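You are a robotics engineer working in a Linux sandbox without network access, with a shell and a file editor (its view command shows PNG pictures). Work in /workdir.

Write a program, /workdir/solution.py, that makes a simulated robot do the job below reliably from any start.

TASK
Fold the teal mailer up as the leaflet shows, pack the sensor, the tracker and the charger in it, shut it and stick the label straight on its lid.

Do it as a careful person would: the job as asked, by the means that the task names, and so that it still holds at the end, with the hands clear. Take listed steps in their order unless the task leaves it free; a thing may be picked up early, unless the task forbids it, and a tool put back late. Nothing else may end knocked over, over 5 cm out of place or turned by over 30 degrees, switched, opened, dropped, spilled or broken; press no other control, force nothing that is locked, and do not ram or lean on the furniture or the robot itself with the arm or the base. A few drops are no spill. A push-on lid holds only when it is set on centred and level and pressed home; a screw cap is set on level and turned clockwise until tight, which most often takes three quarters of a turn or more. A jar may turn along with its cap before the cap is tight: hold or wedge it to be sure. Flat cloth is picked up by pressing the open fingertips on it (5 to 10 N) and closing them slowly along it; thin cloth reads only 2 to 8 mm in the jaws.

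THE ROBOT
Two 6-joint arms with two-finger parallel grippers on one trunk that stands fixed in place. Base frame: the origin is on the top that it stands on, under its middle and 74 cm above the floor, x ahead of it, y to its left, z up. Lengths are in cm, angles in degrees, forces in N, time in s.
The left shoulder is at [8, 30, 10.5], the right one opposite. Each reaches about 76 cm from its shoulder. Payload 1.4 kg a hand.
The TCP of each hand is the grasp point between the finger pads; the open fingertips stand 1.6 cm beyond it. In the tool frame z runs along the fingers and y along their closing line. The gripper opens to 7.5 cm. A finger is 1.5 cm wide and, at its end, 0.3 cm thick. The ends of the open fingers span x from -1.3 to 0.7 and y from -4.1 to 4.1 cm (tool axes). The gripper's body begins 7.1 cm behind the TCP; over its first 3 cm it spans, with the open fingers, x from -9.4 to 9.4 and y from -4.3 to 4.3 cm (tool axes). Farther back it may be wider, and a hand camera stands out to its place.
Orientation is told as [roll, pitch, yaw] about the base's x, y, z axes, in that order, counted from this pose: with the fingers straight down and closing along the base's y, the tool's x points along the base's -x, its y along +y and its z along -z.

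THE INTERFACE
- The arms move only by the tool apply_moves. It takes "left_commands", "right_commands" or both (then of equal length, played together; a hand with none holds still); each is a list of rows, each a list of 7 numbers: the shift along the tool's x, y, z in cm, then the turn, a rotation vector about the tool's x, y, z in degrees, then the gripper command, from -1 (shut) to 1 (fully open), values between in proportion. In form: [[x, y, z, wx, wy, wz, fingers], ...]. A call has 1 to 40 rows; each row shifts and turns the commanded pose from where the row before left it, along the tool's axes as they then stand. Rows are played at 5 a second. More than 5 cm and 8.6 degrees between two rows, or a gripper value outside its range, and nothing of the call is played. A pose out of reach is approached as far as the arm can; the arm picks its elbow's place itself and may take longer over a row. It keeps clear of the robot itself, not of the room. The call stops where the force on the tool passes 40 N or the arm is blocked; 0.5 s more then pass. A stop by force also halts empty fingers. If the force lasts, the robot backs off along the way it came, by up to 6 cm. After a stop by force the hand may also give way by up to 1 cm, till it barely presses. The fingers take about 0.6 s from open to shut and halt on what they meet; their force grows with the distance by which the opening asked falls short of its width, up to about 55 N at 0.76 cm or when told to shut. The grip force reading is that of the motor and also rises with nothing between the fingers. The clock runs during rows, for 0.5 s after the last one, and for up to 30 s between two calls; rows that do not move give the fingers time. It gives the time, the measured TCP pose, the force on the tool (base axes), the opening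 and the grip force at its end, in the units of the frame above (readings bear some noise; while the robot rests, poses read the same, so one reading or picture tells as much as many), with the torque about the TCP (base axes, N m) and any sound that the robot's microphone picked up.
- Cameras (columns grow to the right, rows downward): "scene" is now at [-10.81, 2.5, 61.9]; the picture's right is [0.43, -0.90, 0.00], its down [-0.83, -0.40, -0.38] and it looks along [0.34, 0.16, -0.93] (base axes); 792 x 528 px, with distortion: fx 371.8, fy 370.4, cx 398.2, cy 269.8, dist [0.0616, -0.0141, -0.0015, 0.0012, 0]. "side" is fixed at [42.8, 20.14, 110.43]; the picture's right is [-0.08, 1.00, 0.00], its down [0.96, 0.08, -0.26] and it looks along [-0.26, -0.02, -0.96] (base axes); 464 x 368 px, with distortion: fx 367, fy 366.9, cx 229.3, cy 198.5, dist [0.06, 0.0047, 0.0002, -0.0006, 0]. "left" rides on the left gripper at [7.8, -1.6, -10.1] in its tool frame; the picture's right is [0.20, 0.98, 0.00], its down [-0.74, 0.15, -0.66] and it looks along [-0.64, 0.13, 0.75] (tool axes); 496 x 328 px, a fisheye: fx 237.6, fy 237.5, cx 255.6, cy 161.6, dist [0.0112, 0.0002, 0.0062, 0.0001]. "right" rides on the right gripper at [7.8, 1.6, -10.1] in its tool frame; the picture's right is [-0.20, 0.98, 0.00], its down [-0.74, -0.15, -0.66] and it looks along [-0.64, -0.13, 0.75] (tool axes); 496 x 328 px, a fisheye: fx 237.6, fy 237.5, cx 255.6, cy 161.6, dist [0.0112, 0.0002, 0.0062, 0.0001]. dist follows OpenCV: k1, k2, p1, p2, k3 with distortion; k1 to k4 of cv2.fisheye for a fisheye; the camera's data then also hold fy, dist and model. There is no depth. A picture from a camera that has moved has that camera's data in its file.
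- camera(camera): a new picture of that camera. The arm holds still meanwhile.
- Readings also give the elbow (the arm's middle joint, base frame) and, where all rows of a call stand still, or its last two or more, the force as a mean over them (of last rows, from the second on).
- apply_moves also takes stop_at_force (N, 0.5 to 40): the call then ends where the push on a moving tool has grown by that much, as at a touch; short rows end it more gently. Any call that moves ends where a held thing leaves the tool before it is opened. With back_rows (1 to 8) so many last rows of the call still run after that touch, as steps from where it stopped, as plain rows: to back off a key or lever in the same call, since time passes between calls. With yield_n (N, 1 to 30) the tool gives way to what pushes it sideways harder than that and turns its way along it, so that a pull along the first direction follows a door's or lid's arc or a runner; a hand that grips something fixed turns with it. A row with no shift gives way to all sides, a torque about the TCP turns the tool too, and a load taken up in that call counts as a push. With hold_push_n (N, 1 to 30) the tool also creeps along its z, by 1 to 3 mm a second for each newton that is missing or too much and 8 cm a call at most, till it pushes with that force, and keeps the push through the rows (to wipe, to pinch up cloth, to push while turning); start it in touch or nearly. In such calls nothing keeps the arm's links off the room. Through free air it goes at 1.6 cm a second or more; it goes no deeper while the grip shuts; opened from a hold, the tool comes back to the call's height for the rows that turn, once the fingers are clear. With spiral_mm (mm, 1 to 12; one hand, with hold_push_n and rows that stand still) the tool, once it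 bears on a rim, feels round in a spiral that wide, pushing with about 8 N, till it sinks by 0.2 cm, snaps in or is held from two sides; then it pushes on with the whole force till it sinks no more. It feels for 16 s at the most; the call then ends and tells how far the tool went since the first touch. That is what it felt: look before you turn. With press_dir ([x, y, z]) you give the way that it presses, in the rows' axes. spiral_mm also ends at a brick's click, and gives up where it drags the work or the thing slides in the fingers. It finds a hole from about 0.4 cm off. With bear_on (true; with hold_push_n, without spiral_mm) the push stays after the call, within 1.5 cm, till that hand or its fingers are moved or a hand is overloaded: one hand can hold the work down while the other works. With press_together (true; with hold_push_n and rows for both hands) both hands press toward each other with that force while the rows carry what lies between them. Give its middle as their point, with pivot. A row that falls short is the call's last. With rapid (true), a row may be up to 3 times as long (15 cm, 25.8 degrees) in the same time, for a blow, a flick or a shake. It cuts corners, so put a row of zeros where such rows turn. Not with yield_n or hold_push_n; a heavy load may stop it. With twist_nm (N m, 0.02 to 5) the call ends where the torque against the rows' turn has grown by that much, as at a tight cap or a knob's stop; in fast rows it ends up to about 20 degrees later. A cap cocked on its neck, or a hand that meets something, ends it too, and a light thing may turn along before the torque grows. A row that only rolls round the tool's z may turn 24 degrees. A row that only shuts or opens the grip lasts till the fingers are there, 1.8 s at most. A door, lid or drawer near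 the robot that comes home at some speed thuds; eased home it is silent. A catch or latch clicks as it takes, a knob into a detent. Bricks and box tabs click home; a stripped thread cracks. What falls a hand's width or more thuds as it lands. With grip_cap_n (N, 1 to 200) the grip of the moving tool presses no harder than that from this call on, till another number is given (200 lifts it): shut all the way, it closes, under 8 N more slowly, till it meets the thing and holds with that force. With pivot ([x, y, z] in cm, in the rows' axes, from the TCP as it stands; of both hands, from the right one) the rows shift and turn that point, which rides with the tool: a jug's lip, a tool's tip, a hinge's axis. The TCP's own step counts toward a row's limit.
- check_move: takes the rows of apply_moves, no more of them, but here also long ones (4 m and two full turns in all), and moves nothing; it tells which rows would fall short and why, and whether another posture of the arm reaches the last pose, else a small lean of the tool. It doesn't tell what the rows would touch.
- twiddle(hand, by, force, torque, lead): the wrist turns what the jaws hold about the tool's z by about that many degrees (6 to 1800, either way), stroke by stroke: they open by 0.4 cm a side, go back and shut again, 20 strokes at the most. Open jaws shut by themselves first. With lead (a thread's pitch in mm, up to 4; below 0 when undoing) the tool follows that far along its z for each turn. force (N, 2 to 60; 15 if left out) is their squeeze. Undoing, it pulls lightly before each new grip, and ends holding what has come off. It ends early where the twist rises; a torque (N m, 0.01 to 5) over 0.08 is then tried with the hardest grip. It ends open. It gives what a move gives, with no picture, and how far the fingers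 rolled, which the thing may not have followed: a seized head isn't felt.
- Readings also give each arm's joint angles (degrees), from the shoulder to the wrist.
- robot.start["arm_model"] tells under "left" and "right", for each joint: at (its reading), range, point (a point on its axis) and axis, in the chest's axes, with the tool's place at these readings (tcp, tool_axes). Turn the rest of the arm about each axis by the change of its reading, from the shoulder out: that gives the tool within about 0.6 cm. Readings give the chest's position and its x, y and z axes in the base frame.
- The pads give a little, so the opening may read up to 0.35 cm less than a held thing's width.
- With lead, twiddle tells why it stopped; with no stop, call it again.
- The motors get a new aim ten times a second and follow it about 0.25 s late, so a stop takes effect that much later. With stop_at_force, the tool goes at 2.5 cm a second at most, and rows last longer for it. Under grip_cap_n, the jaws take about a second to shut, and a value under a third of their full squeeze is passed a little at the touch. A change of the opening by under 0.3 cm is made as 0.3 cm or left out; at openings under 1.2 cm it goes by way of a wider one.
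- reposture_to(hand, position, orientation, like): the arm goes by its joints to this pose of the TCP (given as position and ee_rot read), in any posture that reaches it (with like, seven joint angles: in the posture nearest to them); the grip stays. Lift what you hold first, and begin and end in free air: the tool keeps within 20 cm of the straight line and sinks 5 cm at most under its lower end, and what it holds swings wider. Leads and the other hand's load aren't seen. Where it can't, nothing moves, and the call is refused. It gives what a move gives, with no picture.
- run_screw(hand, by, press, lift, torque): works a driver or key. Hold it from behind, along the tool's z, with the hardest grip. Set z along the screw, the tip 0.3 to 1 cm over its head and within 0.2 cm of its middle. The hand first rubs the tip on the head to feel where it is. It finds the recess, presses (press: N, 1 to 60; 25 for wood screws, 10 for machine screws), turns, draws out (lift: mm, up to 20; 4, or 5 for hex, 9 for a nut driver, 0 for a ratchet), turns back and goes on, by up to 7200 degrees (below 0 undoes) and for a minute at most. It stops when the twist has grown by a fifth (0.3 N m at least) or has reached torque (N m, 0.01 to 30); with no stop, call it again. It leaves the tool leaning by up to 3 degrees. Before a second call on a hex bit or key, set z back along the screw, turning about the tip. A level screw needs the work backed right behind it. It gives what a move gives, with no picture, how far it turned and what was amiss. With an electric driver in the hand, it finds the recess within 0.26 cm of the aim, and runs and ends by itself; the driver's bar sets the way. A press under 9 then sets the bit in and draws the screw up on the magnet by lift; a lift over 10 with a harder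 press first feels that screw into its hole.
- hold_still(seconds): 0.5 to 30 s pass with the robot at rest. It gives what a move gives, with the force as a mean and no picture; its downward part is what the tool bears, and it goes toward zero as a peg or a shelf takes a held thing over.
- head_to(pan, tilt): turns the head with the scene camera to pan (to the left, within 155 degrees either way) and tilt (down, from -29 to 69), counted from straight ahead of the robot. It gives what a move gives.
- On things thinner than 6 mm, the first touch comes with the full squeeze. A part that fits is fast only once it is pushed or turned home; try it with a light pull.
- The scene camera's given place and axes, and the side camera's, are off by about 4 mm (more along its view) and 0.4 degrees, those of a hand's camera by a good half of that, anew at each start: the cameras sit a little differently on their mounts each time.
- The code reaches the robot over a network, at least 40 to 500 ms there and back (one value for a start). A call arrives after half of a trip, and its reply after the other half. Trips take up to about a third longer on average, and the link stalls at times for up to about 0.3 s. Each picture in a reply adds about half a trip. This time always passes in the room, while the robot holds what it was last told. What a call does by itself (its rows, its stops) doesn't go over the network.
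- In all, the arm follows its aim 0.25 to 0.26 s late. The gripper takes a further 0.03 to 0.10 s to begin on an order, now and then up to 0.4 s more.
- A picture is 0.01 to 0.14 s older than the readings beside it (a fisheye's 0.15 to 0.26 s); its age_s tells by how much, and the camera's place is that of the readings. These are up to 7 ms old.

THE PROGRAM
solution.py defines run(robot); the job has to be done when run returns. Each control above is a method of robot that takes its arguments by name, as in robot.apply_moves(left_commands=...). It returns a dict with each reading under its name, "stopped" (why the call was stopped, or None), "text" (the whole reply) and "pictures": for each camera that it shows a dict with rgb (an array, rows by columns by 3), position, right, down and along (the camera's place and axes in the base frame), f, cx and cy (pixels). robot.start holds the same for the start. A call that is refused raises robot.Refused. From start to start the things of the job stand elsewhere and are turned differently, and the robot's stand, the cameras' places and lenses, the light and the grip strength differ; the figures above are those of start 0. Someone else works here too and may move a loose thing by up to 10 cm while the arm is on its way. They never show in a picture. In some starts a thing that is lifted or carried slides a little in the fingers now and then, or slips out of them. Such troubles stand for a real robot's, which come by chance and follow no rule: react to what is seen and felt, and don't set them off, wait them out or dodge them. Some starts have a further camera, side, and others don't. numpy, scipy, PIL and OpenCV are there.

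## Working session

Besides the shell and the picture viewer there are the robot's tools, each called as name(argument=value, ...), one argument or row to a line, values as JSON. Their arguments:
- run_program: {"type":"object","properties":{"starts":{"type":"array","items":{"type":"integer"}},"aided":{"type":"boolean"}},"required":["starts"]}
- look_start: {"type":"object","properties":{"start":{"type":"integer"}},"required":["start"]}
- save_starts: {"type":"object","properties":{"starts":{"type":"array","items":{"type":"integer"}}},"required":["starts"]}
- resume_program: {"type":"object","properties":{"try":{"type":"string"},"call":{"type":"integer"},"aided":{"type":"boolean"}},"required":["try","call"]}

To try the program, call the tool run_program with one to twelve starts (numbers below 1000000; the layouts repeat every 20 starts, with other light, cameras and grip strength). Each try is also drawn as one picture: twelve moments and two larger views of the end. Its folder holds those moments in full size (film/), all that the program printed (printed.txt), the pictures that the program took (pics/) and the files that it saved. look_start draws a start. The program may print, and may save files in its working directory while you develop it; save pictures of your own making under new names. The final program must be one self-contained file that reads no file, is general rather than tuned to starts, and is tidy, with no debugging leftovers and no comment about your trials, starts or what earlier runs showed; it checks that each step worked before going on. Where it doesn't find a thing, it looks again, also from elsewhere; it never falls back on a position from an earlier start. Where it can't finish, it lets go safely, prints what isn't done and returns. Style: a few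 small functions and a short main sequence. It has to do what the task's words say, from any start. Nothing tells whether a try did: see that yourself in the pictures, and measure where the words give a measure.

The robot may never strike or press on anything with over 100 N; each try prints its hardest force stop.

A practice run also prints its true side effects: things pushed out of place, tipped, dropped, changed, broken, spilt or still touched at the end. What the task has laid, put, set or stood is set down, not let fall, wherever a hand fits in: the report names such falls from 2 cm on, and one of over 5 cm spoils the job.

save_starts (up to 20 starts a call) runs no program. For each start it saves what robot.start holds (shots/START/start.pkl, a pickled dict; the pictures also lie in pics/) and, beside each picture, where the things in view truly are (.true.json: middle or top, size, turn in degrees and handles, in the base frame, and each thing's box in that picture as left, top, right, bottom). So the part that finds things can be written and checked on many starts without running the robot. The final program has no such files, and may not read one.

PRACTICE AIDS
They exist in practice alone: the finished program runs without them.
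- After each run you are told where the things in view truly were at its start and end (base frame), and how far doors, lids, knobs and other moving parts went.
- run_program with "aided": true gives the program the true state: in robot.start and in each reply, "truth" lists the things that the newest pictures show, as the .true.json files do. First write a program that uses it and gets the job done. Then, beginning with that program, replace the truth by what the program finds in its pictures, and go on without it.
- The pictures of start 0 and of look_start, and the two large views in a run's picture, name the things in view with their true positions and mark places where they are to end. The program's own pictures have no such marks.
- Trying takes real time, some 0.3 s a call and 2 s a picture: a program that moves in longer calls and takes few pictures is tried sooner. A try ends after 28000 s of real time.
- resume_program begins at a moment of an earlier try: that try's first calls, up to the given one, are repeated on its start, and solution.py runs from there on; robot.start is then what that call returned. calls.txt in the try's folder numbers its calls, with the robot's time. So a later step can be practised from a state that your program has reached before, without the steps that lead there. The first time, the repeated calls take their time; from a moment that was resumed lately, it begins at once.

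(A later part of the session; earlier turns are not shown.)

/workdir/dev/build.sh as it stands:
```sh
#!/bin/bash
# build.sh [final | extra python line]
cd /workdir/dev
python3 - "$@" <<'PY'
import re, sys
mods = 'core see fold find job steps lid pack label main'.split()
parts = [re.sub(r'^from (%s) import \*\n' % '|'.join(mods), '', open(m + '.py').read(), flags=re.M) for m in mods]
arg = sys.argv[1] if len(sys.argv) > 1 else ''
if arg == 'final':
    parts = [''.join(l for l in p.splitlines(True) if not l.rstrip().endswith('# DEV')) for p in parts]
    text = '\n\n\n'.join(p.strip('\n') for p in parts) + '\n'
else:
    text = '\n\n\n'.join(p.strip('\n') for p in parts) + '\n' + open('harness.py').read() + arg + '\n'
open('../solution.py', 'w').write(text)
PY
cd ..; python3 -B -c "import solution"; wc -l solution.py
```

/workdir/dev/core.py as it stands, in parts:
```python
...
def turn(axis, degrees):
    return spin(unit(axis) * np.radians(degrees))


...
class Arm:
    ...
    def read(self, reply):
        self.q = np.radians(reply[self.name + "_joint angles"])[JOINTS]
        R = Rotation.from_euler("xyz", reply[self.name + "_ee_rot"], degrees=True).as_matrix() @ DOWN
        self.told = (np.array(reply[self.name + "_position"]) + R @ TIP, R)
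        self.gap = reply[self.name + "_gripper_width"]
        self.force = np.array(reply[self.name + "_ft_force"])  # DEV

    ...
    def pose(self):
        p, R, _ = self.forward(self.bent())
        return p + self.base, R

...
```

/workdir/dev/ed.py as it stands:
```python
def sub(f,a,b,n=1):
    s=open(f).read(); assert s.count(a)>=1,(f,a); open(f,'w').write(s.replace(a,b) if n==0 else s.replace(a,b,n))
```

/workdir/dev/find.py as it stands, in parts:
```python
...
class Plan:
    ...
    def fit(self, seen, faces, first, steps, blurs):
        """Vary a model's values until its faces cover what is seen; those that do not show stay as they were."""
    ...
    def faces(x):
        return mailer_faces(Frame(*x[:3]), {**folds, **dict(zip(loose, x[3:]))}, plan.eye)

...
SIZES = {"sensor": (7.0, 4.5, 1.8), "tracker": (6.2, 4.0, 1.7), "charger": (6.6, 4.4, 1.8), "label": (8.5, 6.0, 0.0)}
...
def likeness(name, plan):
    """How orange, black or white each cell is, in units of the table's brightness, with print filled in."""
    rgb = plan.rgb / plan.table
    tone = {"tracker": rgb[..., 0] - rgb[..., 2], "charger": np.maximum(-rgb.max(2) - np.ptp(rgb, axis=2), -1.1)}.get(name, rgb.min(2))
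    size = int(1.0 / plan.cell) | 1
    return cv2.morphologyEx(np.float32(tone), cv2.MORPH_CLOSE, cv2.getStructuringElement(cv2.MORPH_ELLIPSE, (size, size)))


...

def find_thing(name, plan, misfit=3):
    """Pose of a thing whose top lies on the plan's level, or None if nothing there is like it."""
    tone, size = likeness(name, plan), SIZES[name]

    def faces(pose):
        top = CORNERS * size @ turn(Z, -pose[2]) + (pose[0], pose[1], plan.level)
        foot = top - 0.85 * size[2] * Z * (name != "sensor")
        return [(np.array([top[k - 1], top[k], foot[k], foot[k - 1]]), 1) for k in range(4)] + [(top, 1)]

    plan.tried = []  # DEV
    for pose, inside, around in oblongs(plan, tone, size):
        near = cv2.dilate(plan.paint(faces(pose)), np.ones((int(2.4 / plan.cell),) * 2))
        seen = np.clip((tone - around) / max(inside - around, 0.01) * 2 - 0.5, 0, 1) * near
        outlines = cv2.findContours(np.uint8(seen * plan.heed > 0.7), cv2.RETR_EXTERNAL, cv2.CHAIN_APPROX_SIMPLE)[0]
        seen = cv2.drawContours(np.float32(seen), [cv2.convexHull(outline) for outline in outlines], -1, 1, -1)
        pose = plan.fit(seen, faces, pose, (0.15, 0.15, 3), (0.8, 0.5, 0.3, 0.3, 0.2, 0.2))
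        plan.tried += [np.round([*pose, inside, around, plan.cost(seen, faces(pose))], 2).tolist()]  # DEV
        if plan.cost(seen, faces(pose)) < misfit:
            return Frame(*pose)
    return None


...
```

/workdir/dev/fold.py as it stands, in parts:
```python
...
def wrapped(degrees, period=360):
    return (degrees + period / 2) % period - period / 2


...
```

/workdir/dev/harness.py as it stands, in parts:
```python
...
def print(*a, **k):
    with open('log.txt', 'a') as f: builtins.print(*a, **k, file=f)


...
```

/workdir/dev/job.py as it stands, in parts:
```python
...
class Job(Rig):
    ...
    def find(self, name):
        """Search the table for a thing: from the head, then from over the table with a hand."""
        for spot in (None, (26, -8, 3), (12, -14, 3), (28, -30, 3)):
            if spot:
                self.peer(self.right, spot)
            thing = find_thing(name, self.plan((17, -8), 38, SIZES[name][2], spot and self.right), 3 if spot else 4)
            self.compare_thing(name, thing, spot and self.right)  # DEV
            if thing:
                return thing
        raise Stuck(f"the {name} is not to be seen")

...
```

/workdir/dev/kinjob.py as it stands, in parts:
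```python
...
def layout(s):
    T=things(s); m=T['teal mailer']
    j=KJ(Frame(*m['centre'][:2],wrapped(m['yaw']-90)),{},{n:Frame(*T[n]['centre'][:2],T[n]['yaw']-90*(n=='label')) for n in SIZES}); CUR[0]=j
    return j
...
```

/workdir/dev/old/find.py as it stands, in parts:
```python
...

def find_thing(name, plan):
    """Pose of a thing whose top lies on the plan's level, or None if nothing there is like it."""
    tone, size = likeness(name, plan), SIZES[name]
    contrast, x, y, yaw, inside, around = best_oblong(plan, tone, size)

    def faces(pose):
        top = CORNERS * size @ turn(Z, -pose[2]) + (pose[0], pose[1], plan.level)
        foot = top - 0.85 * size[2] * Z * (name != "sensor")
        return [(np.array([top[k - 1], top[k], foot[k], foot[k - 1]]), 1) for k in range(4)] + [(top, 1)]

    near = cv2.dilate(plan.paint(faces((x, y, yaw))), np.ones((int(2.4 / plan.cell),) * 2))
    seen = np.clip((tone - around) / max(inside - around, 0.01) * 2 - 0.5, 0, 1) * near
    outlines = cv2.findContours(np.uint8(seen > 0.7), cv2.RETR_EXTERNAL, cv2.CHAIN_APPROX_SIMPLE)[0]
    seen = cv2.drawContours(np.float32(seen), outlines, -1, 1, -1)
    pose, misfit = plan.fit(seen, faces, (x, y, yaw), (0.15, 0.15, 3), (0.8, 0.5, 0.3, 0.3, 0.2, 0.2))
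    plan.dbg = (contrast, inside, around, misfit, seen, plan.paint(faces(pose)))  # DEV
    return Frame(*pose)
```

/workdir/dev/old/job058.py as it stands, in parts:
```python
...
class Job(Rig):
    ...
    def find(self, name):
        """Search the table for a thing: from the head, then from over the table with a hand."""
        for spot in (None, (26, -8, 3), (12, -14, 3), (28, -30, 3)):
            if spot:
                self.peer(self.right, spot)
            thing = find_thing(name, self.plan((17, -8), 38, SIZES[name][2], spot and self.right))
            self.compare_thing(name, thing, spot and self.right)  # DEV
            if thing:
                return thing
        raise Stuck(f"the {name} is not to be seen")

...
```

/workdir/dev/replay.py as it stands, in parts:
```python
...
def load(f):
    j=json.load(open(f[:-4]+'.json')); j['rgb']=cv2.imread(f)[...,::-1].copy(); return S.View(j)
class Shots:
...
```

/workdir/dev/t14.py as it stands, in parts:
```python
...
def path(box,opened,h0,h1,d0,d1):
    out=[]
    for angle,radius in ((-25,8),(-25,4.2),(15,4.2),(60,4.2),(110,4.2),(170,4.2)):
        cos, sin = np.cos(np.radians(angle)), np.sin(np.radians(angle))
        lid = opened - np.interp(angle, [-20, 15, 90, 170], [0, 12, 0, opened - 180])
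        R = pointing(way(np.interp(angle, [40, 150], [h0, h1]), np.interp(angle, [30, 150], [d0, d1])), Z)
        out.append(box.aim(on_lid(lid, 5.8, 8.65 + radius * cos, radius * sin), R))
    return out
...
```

```bash
cd /workdir/dev; cat bench_things2.py; echo ------; cat replay.py
```

```text
import sys,re,inspect; sys.path.insert(0,'/workdir/dev')
from replay import *
from functools import lru_cache
from multiprocessing import Pool
cases=pickle.load(open('/tmp/cases.pkl','rb')); rng=np.random.default_rng(0)
def keep(c):
    run,n,name,cam,t,none=c
    if run=='050_start27' and n>80 or run=='053_start69' and n>452: return False
    if t is None: return True
    if t[0][2]>1.05: return rng.random()<0.35
    return (name=='charger' and t[0][0]<9) or none or rng.random()<0.06
cases=[c for c in cases if keep(c)]
shots=lru_cache(None)(Shots)
def one(c):
    run,n,name,cam,t,none=c
    job=shots(run).job('1_0',n); arm=None if cam=='scene' else job.right
    for a in job.arms: a.gap=7.5 if arm is a else 3
    near=arm and t and np.linalg.norm(job.right.pose()[0][:2]-t[0][:2])<4
    plan=job.plan(t[0][:2],16,S.SIZES[name][2],arm) if near else job.plan((17,-8),38,S.SIZES[name][2],arm)
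    f=S.find_thing(name,plan)
    return f and (f.x,f.y,f.yaw),plan.tried
if __name__=='__main__':
    with Pool(2) as p: R=p.map(one,cases,8)
    pickle.dump((cases,R),open(f'/tmp/bt_{sys.argv[1]}.pkl','wb'))
    E={}
    for c,(f,tried) in zip(cases,R):
        t=c[4]; on=t and 0<t[0][2]<1.05
        if f and t and np.hypot(f[0]-t[0][0],f[1]-t[0][1])>2 or (f and not t): print('FALSE',c,np.round(f,1),tried[-1])
        elif f and on: E.setdefault((c[2],c[3],t[0][0]<9),[]).append([f[0]-t[0][0],f[1]-t[0][1],S.wrapped(f[2]-t[1],180),tried[-1][-1]])
        elif on and (c[3]=='scene' or t[0][0]<9): print('miss',c[:4],t[0][:2],[x[-1] for x in tried])
    for k,e in sorted(E.items()): e=np.array(e); print(k,len(e),'rms',np.sqrt((e**2).mean(0)),'max',np.abs(e).max(0))
    wrong=sorted(x[-1] for c,(f,tried) in zip(cases,R) for x in tried if not c[4] or np.hypot(x[0]-c[4][0][0],x[1]-c[4][0][1])>3)
    print(len(cases),'lowest wrong costs',wrong[:10])
------
"""offline helper: job from a checkpoint, with the pictures of that run"""
import sys,pickle,glob,json,importlib.util,os
import numpy as np, cv2
os.chdir('/tmp')
spec=importlib.util.spec_from_file_location('sol','/workdir/solution.py'); S=importlib.util.module_from_spec(spec); spec.loader.exec_module(S)
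def load(f):
    j=json.load(open(f[:-4]+'.json')); j['rgb']=cv2.imread(f)[...,::-1].copy(); return S.View(j)
class Shots:
    def __init__(s,run):
        s.dir=f'/workdir/runs/{run}'; s.log=pickle.load(open(s.dir+'/log.pkl','rb'))
        s.files=[f for f in sorted(glob.glob(s.dir+'/pics/*.png')) if not f.split('/')[-1].startswith('000')]
    def job(s,ck,n):
        job=S.Job.__new__(S.Job); job.__dict__.update(S.thaw(pickle.load(open(f'{s.dir}/ck_{ck}.pkl','rb'))[3])); job.arms=job.left,job.right
        k=[e[0] for e in s.log].index(n); e=s.log[k]
        job.left.q,job.right.q=(np.radians(q)[S.JOINTS] for q in e[3:5])
        job.picture=lambda *a, **kw: load(s.files[k]); job.T={t['name']:t for t in e[2] or []}
        return job
```

```bash
cd /workdir/dev; cat > /tmp/l120.py <<'E'
import sys; sys.path.insert(0,'/workdir/dev')
from replay import *
sh=Shots('065_start120'); ims=[]
for n,arm in ((353,None),(355,None),(358,'left')):
    job=sh.job('5_3',n); a=job.left if arm else None
    plan=job.plan((10,52),26,7.5,a,pan=35)
    f=S.find_thing('label',plan); print(n,f and (f.x,f.y,f.yaw),plan.tried,plan.table)
    tone=S.likeness('label',plan)
    im=np.hstack([plan.rgb[...,::-1]*(0.6+0.4*plan.heed[...,None]),np.dstack([tone*150]*3)]).clip(0,255).astype(np.uint8)[::-1,::-1]
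    ims.append(cv2.resize(im,(900,450)))
cv2.imwrite('/tmp/v.png',np.vstack(ims))
E
python3 /tmp/l120.py
```

```text
353 None [[14.32, 58.05, 160.82, 1.22, 0.62, 3.19]] [208. 202. 193.]
355 None [[14.39, 58.07, 161.85, 1.22, 0.62, 3.11]] [208. 202. 192.]
358 None [[13.46, 58.05, 162.46, 1.29, 0.73, 11.36], [-1.98, 50.03, 74.59, 0.97, 0.69, 26.06]] [197. 197. 187.]
```

View /tmp/v.png

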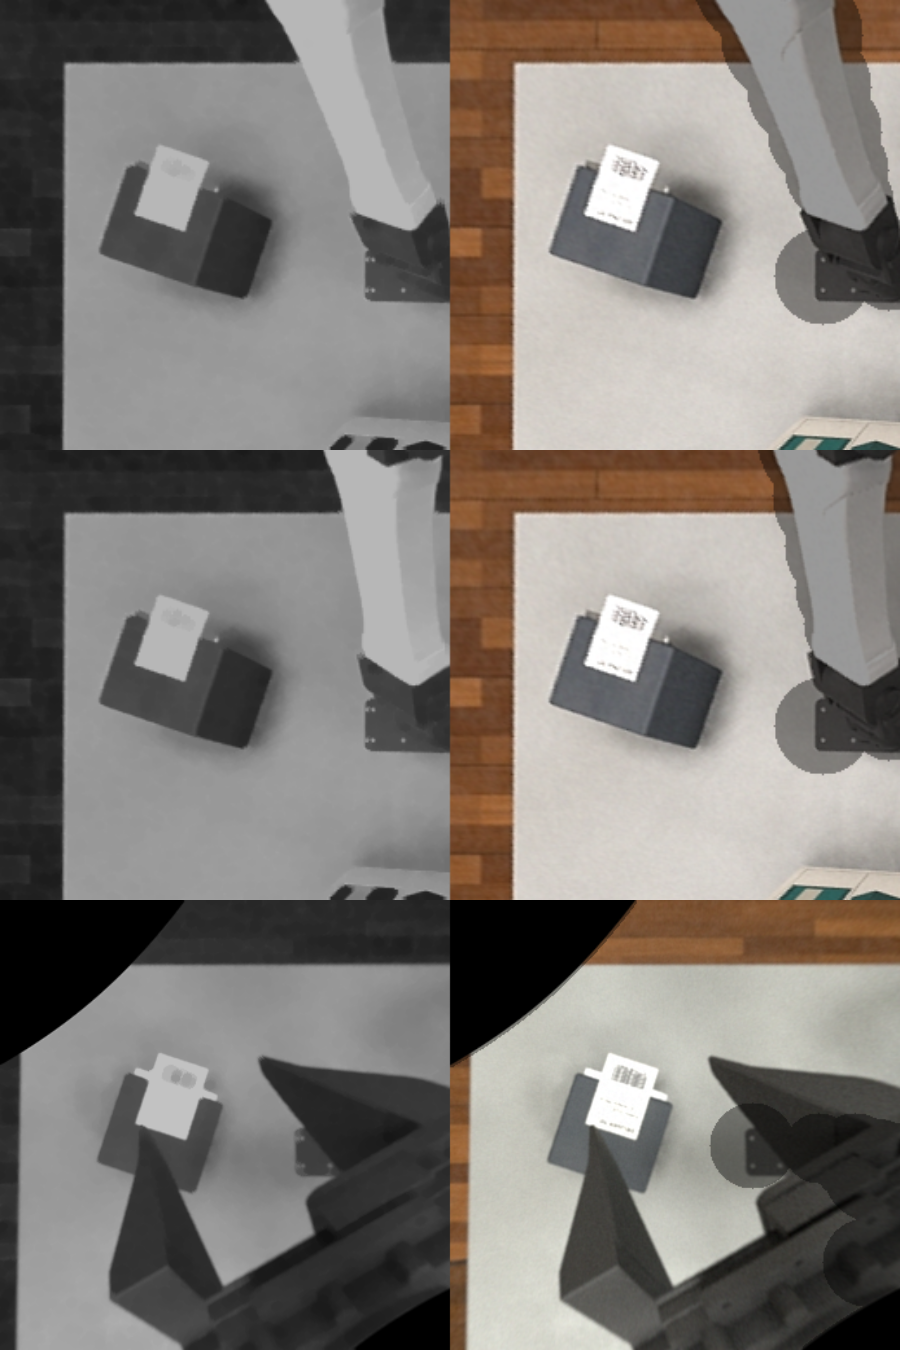

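```bash
cd /workdir/dev; cat > bench_label.py <<'E'
import sys,re; sys.path.insert(0,'/workdir/dev')
from replay import *
from functools import lru_cache
from multiprocessing import Pool
shots=lru_cache(None)(Shots)
cases=[]
for f in sorted(glob.glob('/workdir/runs/0*/log.txt')):
    run=f.split('/')[-2]
    if int(run[:3])<46 or int(run[:3]) not in (46,49,50,53,57,58,65,66,67,68) : continue
    ns=[(int(m[1]),m[2]) for m in re.finditer(r'F (\d+) label (scene|left)',open(f).read())]
    if not ns or not os.path.exists(f'/workdir/runs/{run}/ck_1_0.pkl'): continue
    sh=shots(run); calls={e[0]:k for k,e in enumerate(sh.log)}
    for n,cam in ns:
        if n not in calls or len(sh.files)!=len(sh.log): continue
        v=load(sh.files[calls[n]]) if 0 else json.load(open(sh.files[calls[n]][:-4]+'.json'))
        T={t['name']:t for t in sh.log[calls[n]][2] or []}
        feeder=cam=='left' or v['along'][1]>0.15
        cases.append((run,n,cam,feeder,T.get('label'),T.get('teal mailer')))
def one(c):
    run,n,cam,feeder,t,m=c
    job=shots(run).job('1_0',n); arm=None if cam=='scene' else job.left
    if not feeder and not m: return None,[]
    plan=job.plan((10,52),26,7.5,arm,pan=35) if feeder else job.plan(m['centre'][:2],16,6.45)
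    f=S.find_thing('label',plan,float(sys.argv[2]) if len(sys.argv)>2 else 3)
    return f and (f.x,f.y,f.yaw),plan.tried,job.box
if __name__=='__main__':
    with Pool(2) as p: R=p.map(one,cases,4)
    pickle.dump((cases,[r[:2] for r in R]),open(f'/tmp/bl_{sys.argv[1]}.pkl','wb'))
    E={}; wrong=[]
    for c,(f,tried,*_) in zip(cases,R):
        run,n,cam,feeder,t,m=c
        there=t and (t['centre'][1]>35)==feeder and t['tilt']<15
        wrong+=[x[-1] for x in tried if not there or np.hypot(x[0]-t['centre'][0],x[1]-t['centre'][1])>3]
        if f and (not there or np.hypot(f[0]-t['centre'][0],f[1]-t['centre'][1])>2): print('FALSE',c[:4],np.round(f,1),tried[-1])
        elif f:
            yaw=t['yaw']-90; d=S.turn(S.Z,-yaw)[:2,:2]@np.subtract(f[:2],t['centre'][:2])
            E.setdefault((cam,feeder),[]).append([*d,S.wrapped(f[2]-yaw,180),tried[-1][-1]])
            if abs(d).max()>0.55 and feeder: print('far',c[:4],d.round(2),tried[-1][3:])
        elif there: print('miss',c[:4],[x[3:] for x in tried])
    for k,e in sorted(E.items()): e=np.array(e); print(k,len(e),'mean',e.mean(0),'sd',e.std(0),'max',np.abs(e).max(0))
    print(len(cases),'lowest wrong costs',sorted(wrong)[:10])
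E
time python3 bench_label.py base
```

```text
Traceback (most recent call last):
  File "/workdir/dev/bench_label.py", line 27, in <module>
    with Pool(2) as p: R=p.map(one,cases,4)
                         ~~~~~^^^^^^^^^^^^^
multiprocessing.pool.MaybeEncodingError: Error sending result: '[(None, [], <sol.Frame object at 0x7fed307cf230>), (None, [[13.86, 59.61, 165.12, 1.2, 0.6, 9.53], [2.79, 48.67, 111.04, 0.87, 0.63, 15.79], [0.63, 52.34, 130.0, 0.87, 0.6, 17.37], [7.03, 43.25, 154.55, 1.01, 0.8, 19.33]], <sol.Frame object at 0x7fed307a3b10>), (None, [], <sol.Frame object at 0x7fed307a39d0>), (None, [], <sol.Frame object at 0x7fed20c48d60>)]'. Reason: 'PicklingError("Can't pickle <class 'sol.Frame'>: import of module 'sol' failed")'

real	1m28.193s
user	2m50.891s
sys	0m0.479s
```

```bash
cd /workdir/dev; python3 - <<'E'
s=open('bench_label.py').read()
s=s.replace("plan.tried,job.box","plan.tried")
open('bench_label.py','w').write(s)
E
time python3 bench_label.py base
```

```text
miss ('046_start0', 464, 'left', True) [[1.33, 0.63, 4.75], [0.86, 0.63, 15.95], [1.01, 0.66, 17.92], [0.9, 0.72, 19.12]]
miss ('046_start0', 563, 'left', True) [[1.2, 0.6, 9.53], [0.87, 0.63, 15.79], [0.87, 0.6, 17.37], [1.01, 0.8, 19.33]]
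miss ('046_start0', 571, 'left', True) [[1.33, 0.62, 4.38], [0.87, 0.62, 15.55], [1.01, 0.8, 19.78], [0.87, 0.61, 16.95]]
miss ('046_start16', 378, 'left', True) [[0.94, 0.53, 8.29]]
far ('049_start24', 369, 'scene', True) [0.57 0.21] [1.33, 0.66, 1.74]
far ('049_start24', 471, 'scene', True) [0.62 0.2 ] [1.33, 0.66, 1.92]
miss ('058_start106', 478, 'scene', True) [[1.54, 0.66, 4.32]]
miss ('058_start111', 499, 'scene', True) [[0.94, 0.54, 15.22]]
miss ('058_start111', 544, 'scene', True) [[0.96, 0.57, 17.52]]
miss ('058_start111', 590, 'scene', True) [[0.95, 0.56, 17.07]]
miss ('065_start114', 384, 'scene', True) [[1.48, 0.66, 3.46]]
miss ('065_start120', 353, 'scene', True) [[1.22, 0.62, 3.19]]
miss ('065_start120', 355, 'scene', True) [[1.22, 0.62, 3.11]]
miss ('065_start120', 358, 'left', True) [[1.29, 0.73, 11.36], [0.97, 0.69, 26.06]]
('scene', False) 156 mean [-0.07  0.07 -1.29  0.16] sd [0.19 0.14 0.51 0.05] max [0.6  0.36 2.8  0.35]
('scene', True) 132 mean [ 0.14  0.06 -0.24  0.85] sd [0.18 0.19 0.59 0.63] max [0.62 0.53 2.27 2.99]
340 lowest wrong costs [15.22, 15.55, 15.79, 15.95, 16.95, 17.07, 17.37, 17.52, 17.92, 19.12]
real	1m24.860s
user	2m45.151s
sys	0m0.397s
```

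```bash
cd /workdir/dev; cp find.py old/find065.py; cat > /tmp/e.py <<'E'
from ed import sub
sub('find.py','''        seen = np.clip((tone - around) / max(inside - around, 0.01) * 2 - 0.5, 0, 1) * near
''','''        rim = near - cv2.erode(near, np.ones((5, 5)))
        ground = cv2.GaussianBlur(tone * rim, (0, 0), 0.7 / plan.cell) / (cv2.GaussianBlur(rim, (0, 0), 0.7 / plan.cell) + 1e-4)
        ground = np.clip(ground, around, inside - 0.12)
        seen = np.clip((tone - ground) / (inside - ground) * 2 - 0.5, 0, 1) * near
''')
E
PYTHONPATH=. python3 /tmp/e.py; ./build.sh; python3 bench_label.py new 8; python3 - <<'E'
import pickle,numpy as np
c,R=pickle.load(open('/tmp/bl_base.pkl','rb'))
print(np.sort([r[1][0][3] for k,r in zip(c,R) if k[3] and k[2]=='scene' and r[1] and r[1][0][-1]<6])[:30])
E
```

```text
1853 solution.py
far ('046_start0', 464, 'left', True) [-0.8   1.13] [1.33, 0.63, 2.56]
far ('046_start0', 563, 'left', True) [-0.83  1.14] [1.2, 0.6, 2.9]
far ('046_start0', 571, 'left', True) [-0.82  1.17] [1.33, 0.62, 2.08]
miss ('046_start16', 378, 'left', True) [[0.94, 0.53, 8.85]]
far ('053_start65', 387, 'scene', True) [ 0.25 -0.57] [1.57, 0.63, 0.1]
far ('053_start65', 490, 'scene', True) [ 0.25 -0.57] [1.57, 0.63, 0.11]
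miss ('058_start111', 499, 'scene', True) [[0.94, 0.54, 15.09]]
miss ('058_start111', 544, 'scene', True) [[0.96, 0.57, 17.04]]
miss ('058_start111', 590, 'scene', True) [[0.95, 0.56, 16.83]]
miss ('065_start120', 358, 'left', True) [[1.29, 0.73, 9.49], [0.97, 0.69, 24.31]]
('left', True) 3 mean [-0.82  1.15 -1.53  2.51] sd [0.01 0.02 0.11 0.34] max [0.83 1.17 1.65 2.9 ]
('scene', False) 156 mean [-0.07  0.07 -1.26  0.15] sd [0.19 0.14 0.49 0.05] max [0.6  0.35 2.8  0.3 ]
('scene', True) 136 mean [ 0.08  0.04 -0.61  0.22] sd [0.17 0.19 0.54 0.13] max [0.42 0.57 2.18 0.87]
340 lowest wrong costs [15.09, 16.83, 17.04, 24.31]
[1.22 1.22 1.23 1.24 1.26 1.26 1.28 1.28 1.32 1.33 1.33 1.33 1.33 1.33
 1.33 1.33 1.33 1.35 1.35 1.36 1.37 1.39 1.4  1.4  1.41 1.42 1.43 1.43
 1.43 1.44]
```

```bash
cd /workdir/dev; ls -la /tmp/cases.pkl /tmp/bt_*; time timeout 570 python3 bench_things2.py ground 2>&1 | cut -c1-190
```

```text
-rw-r--r-- 1 agent agent  68604 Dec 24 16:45 /tmp/bt_A.pkl
-rw-r--r-- 1 agent agent  68283 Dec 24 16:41 /tmp/bt_base.pkl
-rw-r--r-- 1 agent agent 114624 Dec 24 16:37 /tmp/cases.pkl
miss ('049_start24', 64, 'charger', 'right') [2.5, -18.0] []
miss ('049_start24', 69, 'charger', 'right') [2.5, -18.0] [3.54]
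miss ('050_start27', 67, 'charger', 'right') [-5.8, -18.5] [5.83]
miss ('050_start27', 74, 'charger', 'right') [-5.8, -18.5] [8.37]
miss ('053_start64', 85, 'charger', 'right') [-4.7, -11.1] [9.7, 15.73]
miss ('053_start64', 124, 'charger', 'right') [-4.7, -11.1] [9.42, 15.64]
miss ('053_start64', 161, 'charger', 'right') [-4.7, -11.1] [8.95, 15.02]
miss ('053_start64', 200, 'charger', 'right') [-4.7, -11.1] [8.92, 15.15]
miss ('053_start64', 239, 'charger', 'right') [-4.7, -11.1] [8.67, 15.74]
miss ('053_start64', 278, 'charger', 'right') [-4.7, -11.1] [8.96, 15.62]
miss ('058_start104', 59, 'charger', 'right') [4.4, -9.0] [6.13, 15.35, 9.62]
('charger', 'right', False) 14 rms [0.82 0.29 2.18 1.32] max [1.2  0.68 5.33 2.4 ]
('charger', 'right', True) 75 rms [0.33 0.34 6.24 0.74] max [ 1.42  1.26 49.26  2.9 ]
('charger', 'scene', False) 13 rms [0.28 0.27 1.2  0.34] max [0.56 0.43 2.64 0.55]
('charger', 'scene', True) 81 rms [0.14 0.29 0.81 0.41] max [0.46 0.9  2.52 1.55]
('sensor', 'right', False) 13 rms [0.29 0.35 0.93 0.73] max [0.68 0.94 1.67 1.15]
('sensor', 'scene', False) 12 rms [0.27 0.15 0.76 0.15] max [0.66 0.26 1.65 0.22]
('tracker', 'right', False) 9 rms [0.29 0.34 0.82 0.83] max [0.56 0.71 1.58 1.44]
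('tracker', 'scene', False) 11 rms [0.16 0.3  1.91 1.11] max [0.29 0.53 4.12 2.2 ]
317 lowest wrong costs [3.57, 3.98, 4.04, 4.11, 4.21, 4.63, 4.85, 4.87, 5.02, 5.19]
real	3m34.511s
user	7m2.951s
sys	0m2.126s
```

```bash
cd /workdir/dev; cat > /tmp/cmp.py <<'E'
import pickle,numpy as np,sys
np.set_printoptions(precision=2,suppress=True,linewidth=200)
wr=lambda a:(a+90)%180-90
for tag in sys.argv[1:]:
    cases,R=pickle.load(open(f'/tmp/bt_{tag}.pkl','rb')); E={}; W=[]; miss=0
    for c,(f,tried) in zip(cases,R):
        t=c[4]; on=t and 0<t[0][2]<1.05
        if f and on and np.hypot(f[0]-t[0][0],f[1]-t[0][1])<2:
            e=[f[0]-t[0][0],f[1]-t[0][1],wr(f[2]-t[1]),tried[-1][-1]]; E.setdefault((c[2],c[3],t[0][0]<9),[]).append(e)
            if abs(e[2])>6: print(' turn',c[:4],np.round(e,1))
        elif on and not f: miss+=1
        W+=[(x[-1],c[:4],x[:2],t and t[0]) for x in tried if not t or np.hypot(x[0]-t[0][0],x[1]-t[0][1])>3]
    print(tag,'miss',miss)
    for k,e in sorted(E.items()): e=np.array(e); print(' ',k,len(e),'rms',np.sqrt((e**2).mean(0)),'max',np.abs(e).max(0))
    for w in sorted(W,key=lambda w:w[0])[:5]: print('  wrong',w)
E
python3 /tmp/cmp.py A ground
```

```text
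 turn ('049_start24', 62, 'charger', 'scene') [ 0.2 -0.3 -6.6  2.6]
 turn ('050_start27', 69, 'charger', 'right') [  1.1   0.6 -13.8   1.3]
 turn ('050_start27', 76, 'charger', 'right') [  1.2   0.6 -16.7   1.5]
A miss 27
  ('charger', 'right', False) 13 rms [0.84 0.31 2.3  1.53] max [1.25 0.68 5.94 2.95]
  ('charger', 'right', True) 74 rms [0.31 0.33 2.95 1.09] max [ 1.17  0.84 16.65  2.98]
  ('charger', 'scene', False) 13 rms [0.26 0.27 1.04 0.29] max [0.52 0.49 2.54 0.47]
  ('charger', 'scene', True) 81 rms [0.15 0.3  1.35 0.89] max [0.45 0.89 6.56 2.95]
  ('sensor', 'right', False) 12 rms [0.31 0.36 1.02 0.72] max [0.69 0.89 1.66 1.12]
  ('sensor', 'scene', False) 12 rms [0.27 0.15 0.72 0.15] max [0.66 0.26 1.49 0.21]
  ('tracker', 'right', False) 9 rms [0.24 0.34 0.8  0.72] max [0.53 0.71 1.58 1.15]
  ('tracker', 'scene', False) 11 rms [0.18 0.29 1.47 0.94] max [0.45 0.49 3.32 2.07]
  wrong (4.83, ('057_start97', 461, 'charger', 'scene'), [23.89, -11.32], [21.5, -8.8, 1.2])
  wrong (5.0, ('050_start52', 472, 'sensor', 'scene'), [28.31, -36.0], [28.7, -2.2, 1.2])
  wrong (5.14, ('058_start109', 427, 'sensor', 'scene'), [27.9, -36.24], [29.9, -2.4, 1.2])
  wrong (5.17, ('057_start92', 459, 'sensor', 'scene'), [28.32, -36.17], [29.4, -2.0, 1.2])
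  wrong (5.26, ('057_start92', 480, 'charger', 'scene'), [22.92, -10.83], [20.5, -7.5, 1.2])
 turn ('050_start27', 69, 'charger', 'right') [  1.1   0.6 -13.2   1.3]
 turn ('050_start27', 76, 'charger', 'right') [  1.2   0.6 -15.    1.5]
 turn ('058_start104', 55, 'charger', 'right') [ 1.4  1.3 49.3  2.9]
ground miss 24
  ('charger', 'right', False) 14 rms [0.82 0.29 2.18 1.32] max [1.2  0.68 5.33 2.4 ]
  ('charger', 'right', True) 75 rms [0.33 0.34 6.24 0.74] max [ 1.42  1.26 49.26  2.9 ]
  ('charger', 'scene', False) 13 rms [0.28 0.27 1.2  0.34] max [0.56 0.43 2.64 0.55]
  ('charger', 'scene', True) 81 rms [0.14 0.29 0.81 0.41] max [0.46 0.9  2.52 1.55]
  ('sensor', 'right', False) 13 rms [0.29 0.35 0.93 0.73] max [0.68 0.94 1.67 1.15]
  ('sensor', 'scene', False) 12 rms [0.27 0.15 0.76 0.15] max [0.66 0.26 1.65 0.22]
  ('tracker', 'right', False) 9 rms [0.29 0.34 0.82 0.83] max [0.56 0.71 1.58 1.44]
  ('tracker', 'scene', False) 11 rms [0.16 0.3  1.91 1.11] max [0.29 0.53 4.12 2.2 ]
  wrong (3.57, ('057_start92', 480, 'charger', 'scene'), [22.57, -10.63], [20.5, -7.5, 1.2])
  wrong (3.98, ('058_start106', 432, 'charger', 'scene'), [23.28, -10.81], [21.3, -8.2, 1.2])
  wrong (4.04, ('053_start72', 461, 'charger', 'scene'), [23.28, -11.29], [20.5, -7.8, 1.2])
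  wrong (4.11, ('057_start97', 461, 'charger', 'scene'), [23.64, -11.09], [21.5, -8.8, 1.2])
  wrong (4.21, ('057_start91', 447, 'charger', 'scene'), [23.28, -10.54], [20.6, -8.2, 1.2])
```

```bash
cd /workdir/dev; cat > /tmp/e.py <<'E'
from ed import sub
sub('find.py','def find_thing(name, plan, misfit=3):','def find_thing(name, plan):')
sub('find.py','< misfit:','< 3:')
sub('job.py',', spot and self.right), 3 if spot else 4)',', spot and self.right))')
sub('bench_label.py',",float(sys.argv[2]) if len(sys.argv)>2 else 3)",")")
E
PYTHONPATH=. python3 /tmp/e.py; ./build.sh; sed -e 's/^    if t is None: return True/    if name!="tracker" or cam!="scene": return False\n    if t is None: return True\n    return True/' bench_things2.py > /tmp/bt3.py; time timeout 570 python3 /tmp/bt3.py trk | cut -c1-170; python3 - <<'E'
import pickle,numpy as np
c,R=pickle.load(open('/tmp/bt_trk.pkl','rb'))
print(sorted([(r[1][-1][-1],k[0],k[1],k[4][0]) for k,r in zip(c,R) if r[0]])[-8:])
E
```

```text
1853 solution.py
('tracker', 'scene', False) 241 rms [0.2  0.29 1.36 1.03] max [0.48 0.86 4.12 2.75]
303 lowest wrong costs [9.9, 9.91]
[(2.5, '058_start102', 479, [25.5, -5.3, 1.2]), (2.61, '053_start71', 488, [24.9, -5.7, 1.2]), (2.67, '050_start53', 494, [25.0, -5.1, 1.2]), (2.75, '050_start55', 53, [29.9, -34.9, 0.9]), (2.76, '058_start110', 459, [25.8, -5.5, 1.2]), (2.82, '050_start50', 438, [24.8, -5.5, 1.2]), (2.85, '058_start100', 595, [25.4, -5.4, 1.2]), (2.92, '049_start11', 450, [25.4, -5.5, 1.2])]
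real	4m25.673s
user	8m42.642s
sys	0m2.995s
```

```bash
cd /workdir; grep -n "stopped" runs/065_start114/log.txt | cut -c1-260; grep -n -B6 -A10 "stopped" runs/065_start114/log.txt | cut -c1-170 | head -60; grep -n -B6 -A14 "had to be turned" runs/065_start114/log.txt | cut -c1-150
```

```text
88:     ! 236 552.7 stopped: stopped in row 4 (left hand): the held thing left the tool; the commanded pose is now the 
103:     ! 286 633.1 stopped: stopped in row 12 (right hand): the force on the tool passed its limit at 40 N (the readin heard: click, click
82-    207 497.2  r aim [35.5 -6.6  4.2] err [-0.1 -0.1 -0. ] [-0.  0.  2.] F [-5. -2. -0.] w 0.19
83-    T 208  box [31.4  0.  -2. ] z 0.2 tilt 0 front 90 back 88 fe+ 94 be+ 93 fe- 155 be- 94
84-  L 214 521.0 [1.0] [31.1 -0.5 -1.8] err [-0.3 -0.5  0.2] front 91/91? fe+ 97/94 fe- 97/93 back 94/88? lid -55/-46? be+ 92/93? be- 90/94?
85-== 3.2 an ear does not stay in call 215 t 522.8 cpu 48
86-  l 217 527.3 [0.8] [31.2 -0.5 -1.7] err [-0.2 -0.5  0.3]
87-    T 235  box [31.3  0.  -1. ] z 0.2 tilt 0 front 90 back 87 outer+ 90 top+ 99 inner+ 48 fe+ 94 be+ 92 fe- 93 be- 94
88:     ! 236 552.7 stopped: stopped in row 4 (left hand): the held thing left the tool; the commanded pose is now the 
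89-     ! 238 557.2 heard: click, click
90-    238 557.2 l aim [-0.   9.5  0.7] is [-0.1  9.9  0.3] rot 1 F [-2.  0. 16.] w 0.95
91-    T 239  box [31.6 -0.1 -3. ] z 0.2 tilt 0 front 90 back 88 outer+ 90 top+ 84 inner+ 96 fe+ 90 be+ 90 fe- 93 be- 94
92-    243 565.6 l aim [-0.   9.5  2.5] is [0.1 9.9 0.9] rot 1 F [-0. -1.  9.] w 0.99
93-    T 244  box [31.6 -0.1 -3. ] z 0.2 tilt 0 front 90 back 88 outer+ 90 top+ 88 inner+ 92 fe+ 90 be+ 90 fe- 93 be- 94
94-  L 250 577.0 [0.9] [31.2 -0.5 -2.3] err [-0.4 -0.4  0.7] front 90/90? fe+ 97/90? fe- 96/93 back 93/88? lid -52/-46? be+ 90/90 be- 93/94 outer+ 90/90 top+ 87/88 inner+
95-== 4.1 a side wall has not locked call 251 t 578.8 cpu 51
96-grip left 0 [ 0.   -0.17 -0.98] 1 1
97-  l 253 583.2 [11.8, 11.8, 11.9, 11.7] [31.7 -0.5 -3. ] err [ 0.1 -0.4 -0. ]
98-    pinch 0.23
99-    261 594.0  l aim [37.3  0.2  3. ] err [-0.2  0.1 -0.1] [ 0.  0. -1.] F [ 4. -2.  1.] w 0.23
100-  L 264 600.3 [0.8] [31.2  0.1  1.6] err [-0.3 -0.5  0.6] fe- 97/93? lid -48/-46? be- 93/94?
101-  l 266 605.4 [0.6] [31.2  0.2  1.7] err [-0.3 -0.4  0.7]
102-    T 284  box [31.5  0.6  1. ] z 0.2 tilt 0 outer- 89 top- 98 inner- 46 fe- 92 be- 91
103:     ! 286 633.1 stopped: stopped in row 12 (right hand): the force on the tool passed its limit at 40 N (the readin heard: click, click
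104-    286 633.1 r aim [-0.3 -9.4  0.3] is [-0.3 -9.4  0.3] rot 0 F [0. 0. 2.] w 0.95
105-    T 287  box [31.6  0.5  2. ] z 0.2 tilt 0 outer- 90 top- 85 inner- 95 fe- 90 be- 90
106-    291 640.5 r aim [-0.  -9.5  2.6] is [ 0.2 -9.6  0.5] rot 1 F [0. 1. 7.] w 0.95
107-    T 292  box [31.7  0.3  2. ] z 0.2 tilt 0 outer- 90 top- 88 inner- 92 fe- 90 be- 90
108-  L 298 651.4 [0.5] [31.4 -0.1  1.6] err [-0.3 -0.4 -0.4] fe- 96/90? lid -46/-46? be- 92/90 outer- 90/90 top- 88/88 inner- 92/92?
109-== 4.2 a side wall has not locked call 299 t 653.1 cpu 55
110-grip left 0 [ 0.   -0.17 -0.98] 3 3
111-  l 301 657.5 [0.5] [31.4 -0.1  1.8] err [-0.3 -0.4 -0.2]
112-    pinch 0.23
113-    309 669.3  l aim [31.6  4.   3. ] err [-0.1 -0.1  0.1] [-0.  0. -0.] F [ 2. -1.  0.] w 0.23
150-  L 400 885.9 [1.7] [ 25.7  -6.  -70.2] err [-0.3 -0.3 -0.2] lid -38/-40 tuck 72/74
151-  F 401 sensor scene [ 20.4 -32.6  98.7] err [-0.3 -0.5 -0.3] z 0.9 tilt 0 
152-  F 402 sensor scene [ 20.4 -32.6  98.8] err [-0.3 -0.5 -0.2] z 0.9 tilt 0 
153-    draw right [ 0.22  0.13 -0.97] 4 10
154-  F 405 sensor right [ 20.3 -31.8  98.3] err [-0.4  0.3 -0.7] z 0.9 tilt 0 
155-    408 906.1  r aim [ 22.9 -18.9   1.8] err [ 0.6  0.2 -0.4] [-0. -1.  0.] F [-4. -3. -0.] w 0.0
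156:Starting this step again: the sensor had to be turned first.
157-  L 412 914.5 [1.7] [ 25.7  -6.  -70.3] err [-0.3 -0.3 -0.3] lid -38/-40 tuck 72/74
158-  AGAIN 2 the sensor is not in the mailer
159-  F 413 sensor scene [ 23.3 -19.3  98.7] err [-0.3 -0.6 -1.3] z 0.9 tilt 0 
160-  F 416 sensor right [ 23.3 -19.4 100. ] err [-0.3 -0.7 -0. ] z 0.9 tilt 0 
161-    419 927.9 sensor r aim [ 23.3 -19.4   0.5] err [-0.1 -0.  -0.1] [0. 0. 0.] F [0. 2. 4.] w 4.41
162-  L 421 929.3 [1.8] [ 25.7  -6.  -70.1] err [-0.3 -0.3 -0.1] lid -38/-40? tuck 72/74?
163-    429 941.8 down r aim [30.9 -3.7  0.8] err [-0.2 -0.2  0.4] [-0.  0.  0.] F [-0.  2. 13.] w 4.41
164-  L 433 950.0 [1.7] [ 25.7  -6.  -70.1] err [-0.3 -0.3 -0.1] lid -38/-40 tuck 72/74
165-  F 434 sensor scene [ 30.3  -3.9 109.9] err [-0.3 -0.7 -0.1] z 1.2 tilt 0 
166-== 6.1 the sensor is not in the maile call 435 t 953.8 cpu 83
167-  F 436 charger scene [ 29.8 -28.4   0.8] err [-0.4 -0.5 -1.2] z 0.9 tilt 0 
168-  F 439 charger right [ 29.2 -27.9   2.3] err [-1.   0.   0.3] z 0.9 tilt 0 
169-    442 966.0 charger r aim [ 29.2 -27.9   0.5] err [-0.2  0.1 -0.1] [0. 0. 0.] F [-1.  0.  5.] w 4.29
170-  L 444 967.5 [1.7] [ 25.7  -6.  -70.2] err [-0.3 -0.3 -0.2] lid -38/-40? tuck 71/74?
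```

```bash
cd /workdir/dev; cat > /tmp/t55.py <<'E'
import sys; sys.path.insert(0,'/workdir/dev')
from replay import *
c,R=pickle.load(open('/tmp/bt_trk.pkl','rb'))
L=sorted([(r[1][-1][-1],k[0],k[1],k[4]) for k,r in zip(c,R) if r[0] and k[4][0][2]<1.05])
print([x[0] for x in L[::12]])
ims=[]
for cost,run,n,t in L[-4:]+L[100:101]+L[10:11]:
    job=Shots(run).job('1_0',n); plan=job.plan(t[0][:2],10,1.7)
    log=[]; fit=plan.fit
    def spy(seen,faces,*a): x=fit(seen,faces,*a); log.append((seen,plan.paint(faces(x)))); return x
    plan.fit=spy
    f=S.find_thing('tracker',plan); print(run,n,t,plan.tried)
    seen,paint=log[0]
    ims.append(np.vstack([plan.rgb[...,::-1],np.dstack([S.likeness('tracker',plan)*200]*3),np.dstack([0*seen,seen*255,paint*255])]).clip(0,255).astype(np.uint8))
cv2.imwrite('/tmp/v.png',cv2.resize(np.hstack(ims),None,fx=2,fy=2))
E
python3 /tmp/t55.py
```

```text
[0.21, 0.34, 0.4, 0.46, 0.52, 0.55, 0.59, 0.64, 0.7, 0.78, 0.88, 0.94, 1.0, 1.04, 1.15, 1.3, 1.35, 1.45, 1.51, 1.7, 2.75]
058_start99 54 ([30.1, -35.0, 0.9], -2.0, 0) [[30.48, -35.19, -0.81, 1.07, 0.25, 1.87]]
050_start54 53 ([29.2, -34.7, 0.9], -1.0, 0) [[29.11, -35.22, -0.53, 1.21, 0.23, 2.07]]
057_start99 55 ([29.9, -34.9, 0.9], -1.0, 0) [[30.3, -35.08, 0.7, 1.09, 0.25, 2.38]]
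050_start55 53 ([29.9, -34.9, 0.9], -1.0, 0) [[30.0, -35.19, -0.2, 1.13, 0.27, 2.62]]
050_start27 38 ([15.0, -15.1, 0.9], 79.0, 0) [[14.88, -14.7, 78.78, 1.01, 0.01, 0.71]]
049_start9 38 ([17.7, -15.9, 0.9], 77.0, 0) [[17.59, -15.85, 77.0, 0.86, -0.0, 0.32]]
```

View /tmp/v.png

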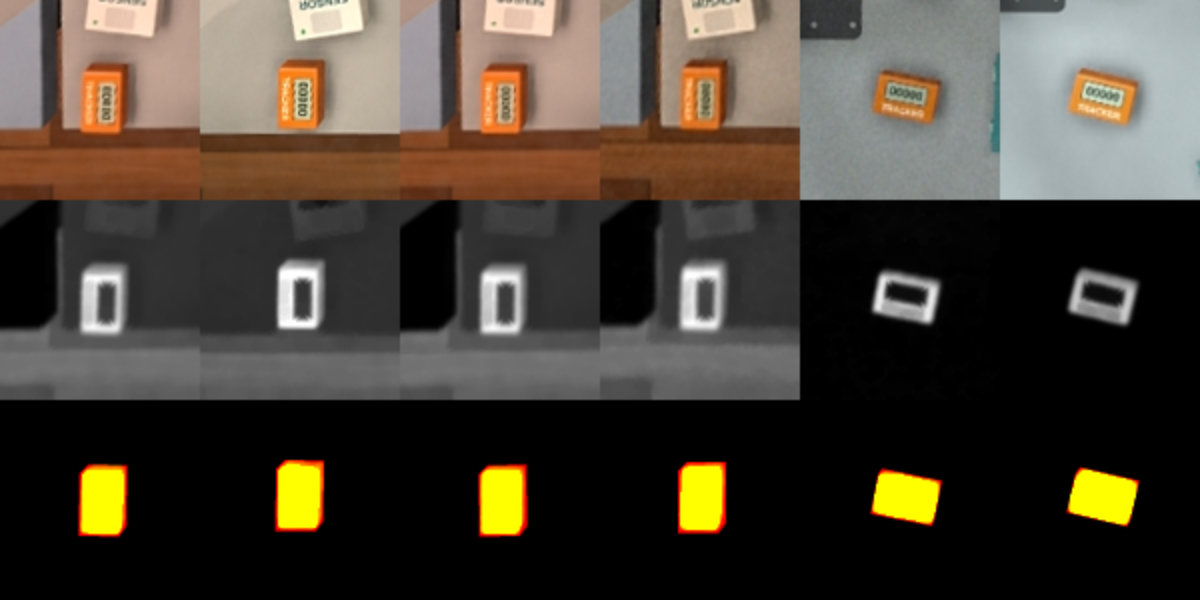

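```bash
cd /workdir/dev; cat > /tmp/t56.py <<'E'
import sys; sys.path.insert(0,'/workdir/dev')
from replay import *
from functools import lru_cache
shots=lru_cache(None)(Shots)
c,R=pickle.load(open('/tmp/bt_trk.pkl','rb'))
L=sorted([(r[1][-1][-1],k[0],k[1],k[4]) for k,r in zip(c,R) if r[0] and k[4][0][2]<1.05])
L=L[-12:]+L[::5]
plans=[shots(run).job('1_0',n).plan(t[0][:2],10,1.7) for cost,run,n,t in L]
for h,size in ((1.7,(6.2,4.0)),(1.3,(6.2,4.0)),(0.9,(6.2,4.0)),(0.5,(6.2,4.0)),(1.7,(6.0,3.8)),(1.3,(6.1,3.9))):
    S.SIZES['tracker']=(*size,h); E=[]
    for (cost,run,n,t),plan in zip(L,plans):
        f=S.find_thing('tracker',plan); x=plan.tried[0]
        E.append([x[0]-t[0][0],x[1]-t[0][1],S.wrapped(x[2]-t[1],180),x[-1]])
    E=np.array(E); print(h,size,'mean',E.mean(0),'sd',E.std(0),'max',np.abs(E).max(0))
E
python3 /tmp/t56.py
```

```text
1.7 (6.2, 4.0) mean [ 0.   -0.11 -0.35  1.13] sd [0.24 0.21 1.06 0.61] max [0.46 0.63 2.9  2.62]
1.3 (6.2, 4.0) mean [-0.07 -0.05 -0.37  0.53] sd [0.24 0.21 0.83 0.32] max [0.55 0.57 2.58 1.4 ]
0.9 (6.2, 4.0) mean [-0.16  0.02 -0.32  0.24] sd [0.24 0.21 0.64 0.12] max [0.63 0.61 1.91 0.61]
0.5 (6.2, 4.0) mean [-0.23  0.08 -0.25  0.22] sd [0.24 0.21 0.8  0.1 ] max [0.73 0.69 2.84 0.53]
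1.7 (6.0, 3.8) mean [ 0.01 -0.11 -0.2   0.43] sd [0.24 0.21 0.91 0.34] max [0.46 0.63 2.98 1.29]
1.3 (6.1, 3.9) mean [-0.07 -0.05 -0.15  0.31] sd [0.24 0.2  0.6  0.23] max [0.53 0.54 1.76 0.93]
```

```bash
cd /workdir/dev; cat > /tmp/t57.py <<'E'
import sys; sys.path.insert(0,'/workdir/dev')
from replay import *
from functools import lru_cache
shots=lru_cache(None)(Shots)
cases=[c for c in pickle.load(open('/tmp/cases.pkl','rb')) if c[2]=='tracker' and c[3]=='right' and c[4] and 0<c[4][0][2]<1.05][::2]
P=[]
for run,n,name,cam,t,none in cases:
    job=shots(run).job('1_0',n); job.right.gap=7.5
    if np.linalg.norm(job.right.pose()[0][:2]-t[0][:2])<4: P.append((t,job.plan(t[0][:2],16,1.7,job.right)))
print(len(P))
for h in (1.7,1.4,1.1,0.8):
    S.SIZES['tracker']=(6.2,4.0,h); E=[]
    for t,plan in P:
        f=S.find_thing('tracker',plan); x=plan.tried[0]
        E.append([x[0]-t[0][0],x[1]-t[0][1],S.wrapped(x[2]-t[1],180),x[-1]])
    E=np.array(E); print(h,'mean',E.mean(0),'sd',E.std(0),'max',np.abs(E).max(0))
E
timeout 500 python3 /tmp/t57.py
```

```text
77
1.7 mean [-0.3  -0.08  0.23  0.74] sd [0.31 0.21 0.71 0.45] max [1.08 0.54 1.58 1.92]
1.4 mean [-0.32 -0.09  0.24  0.57] sd [0.33 0.21 0.72 0.36] max [1.15 0.55 2.08 1.53]
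1.1 mean [-0.34 -0.1   0.16  0.43] sd [0.35 0.21 0.6  0.28] max [1.18 0.57 1.49 1.19]
0.8 mean [-0.36 -0.12  0.25  0.33] sd [0.37 0.22 0.66 0.21] max [1.25 0.61 2.63 0.89]
```

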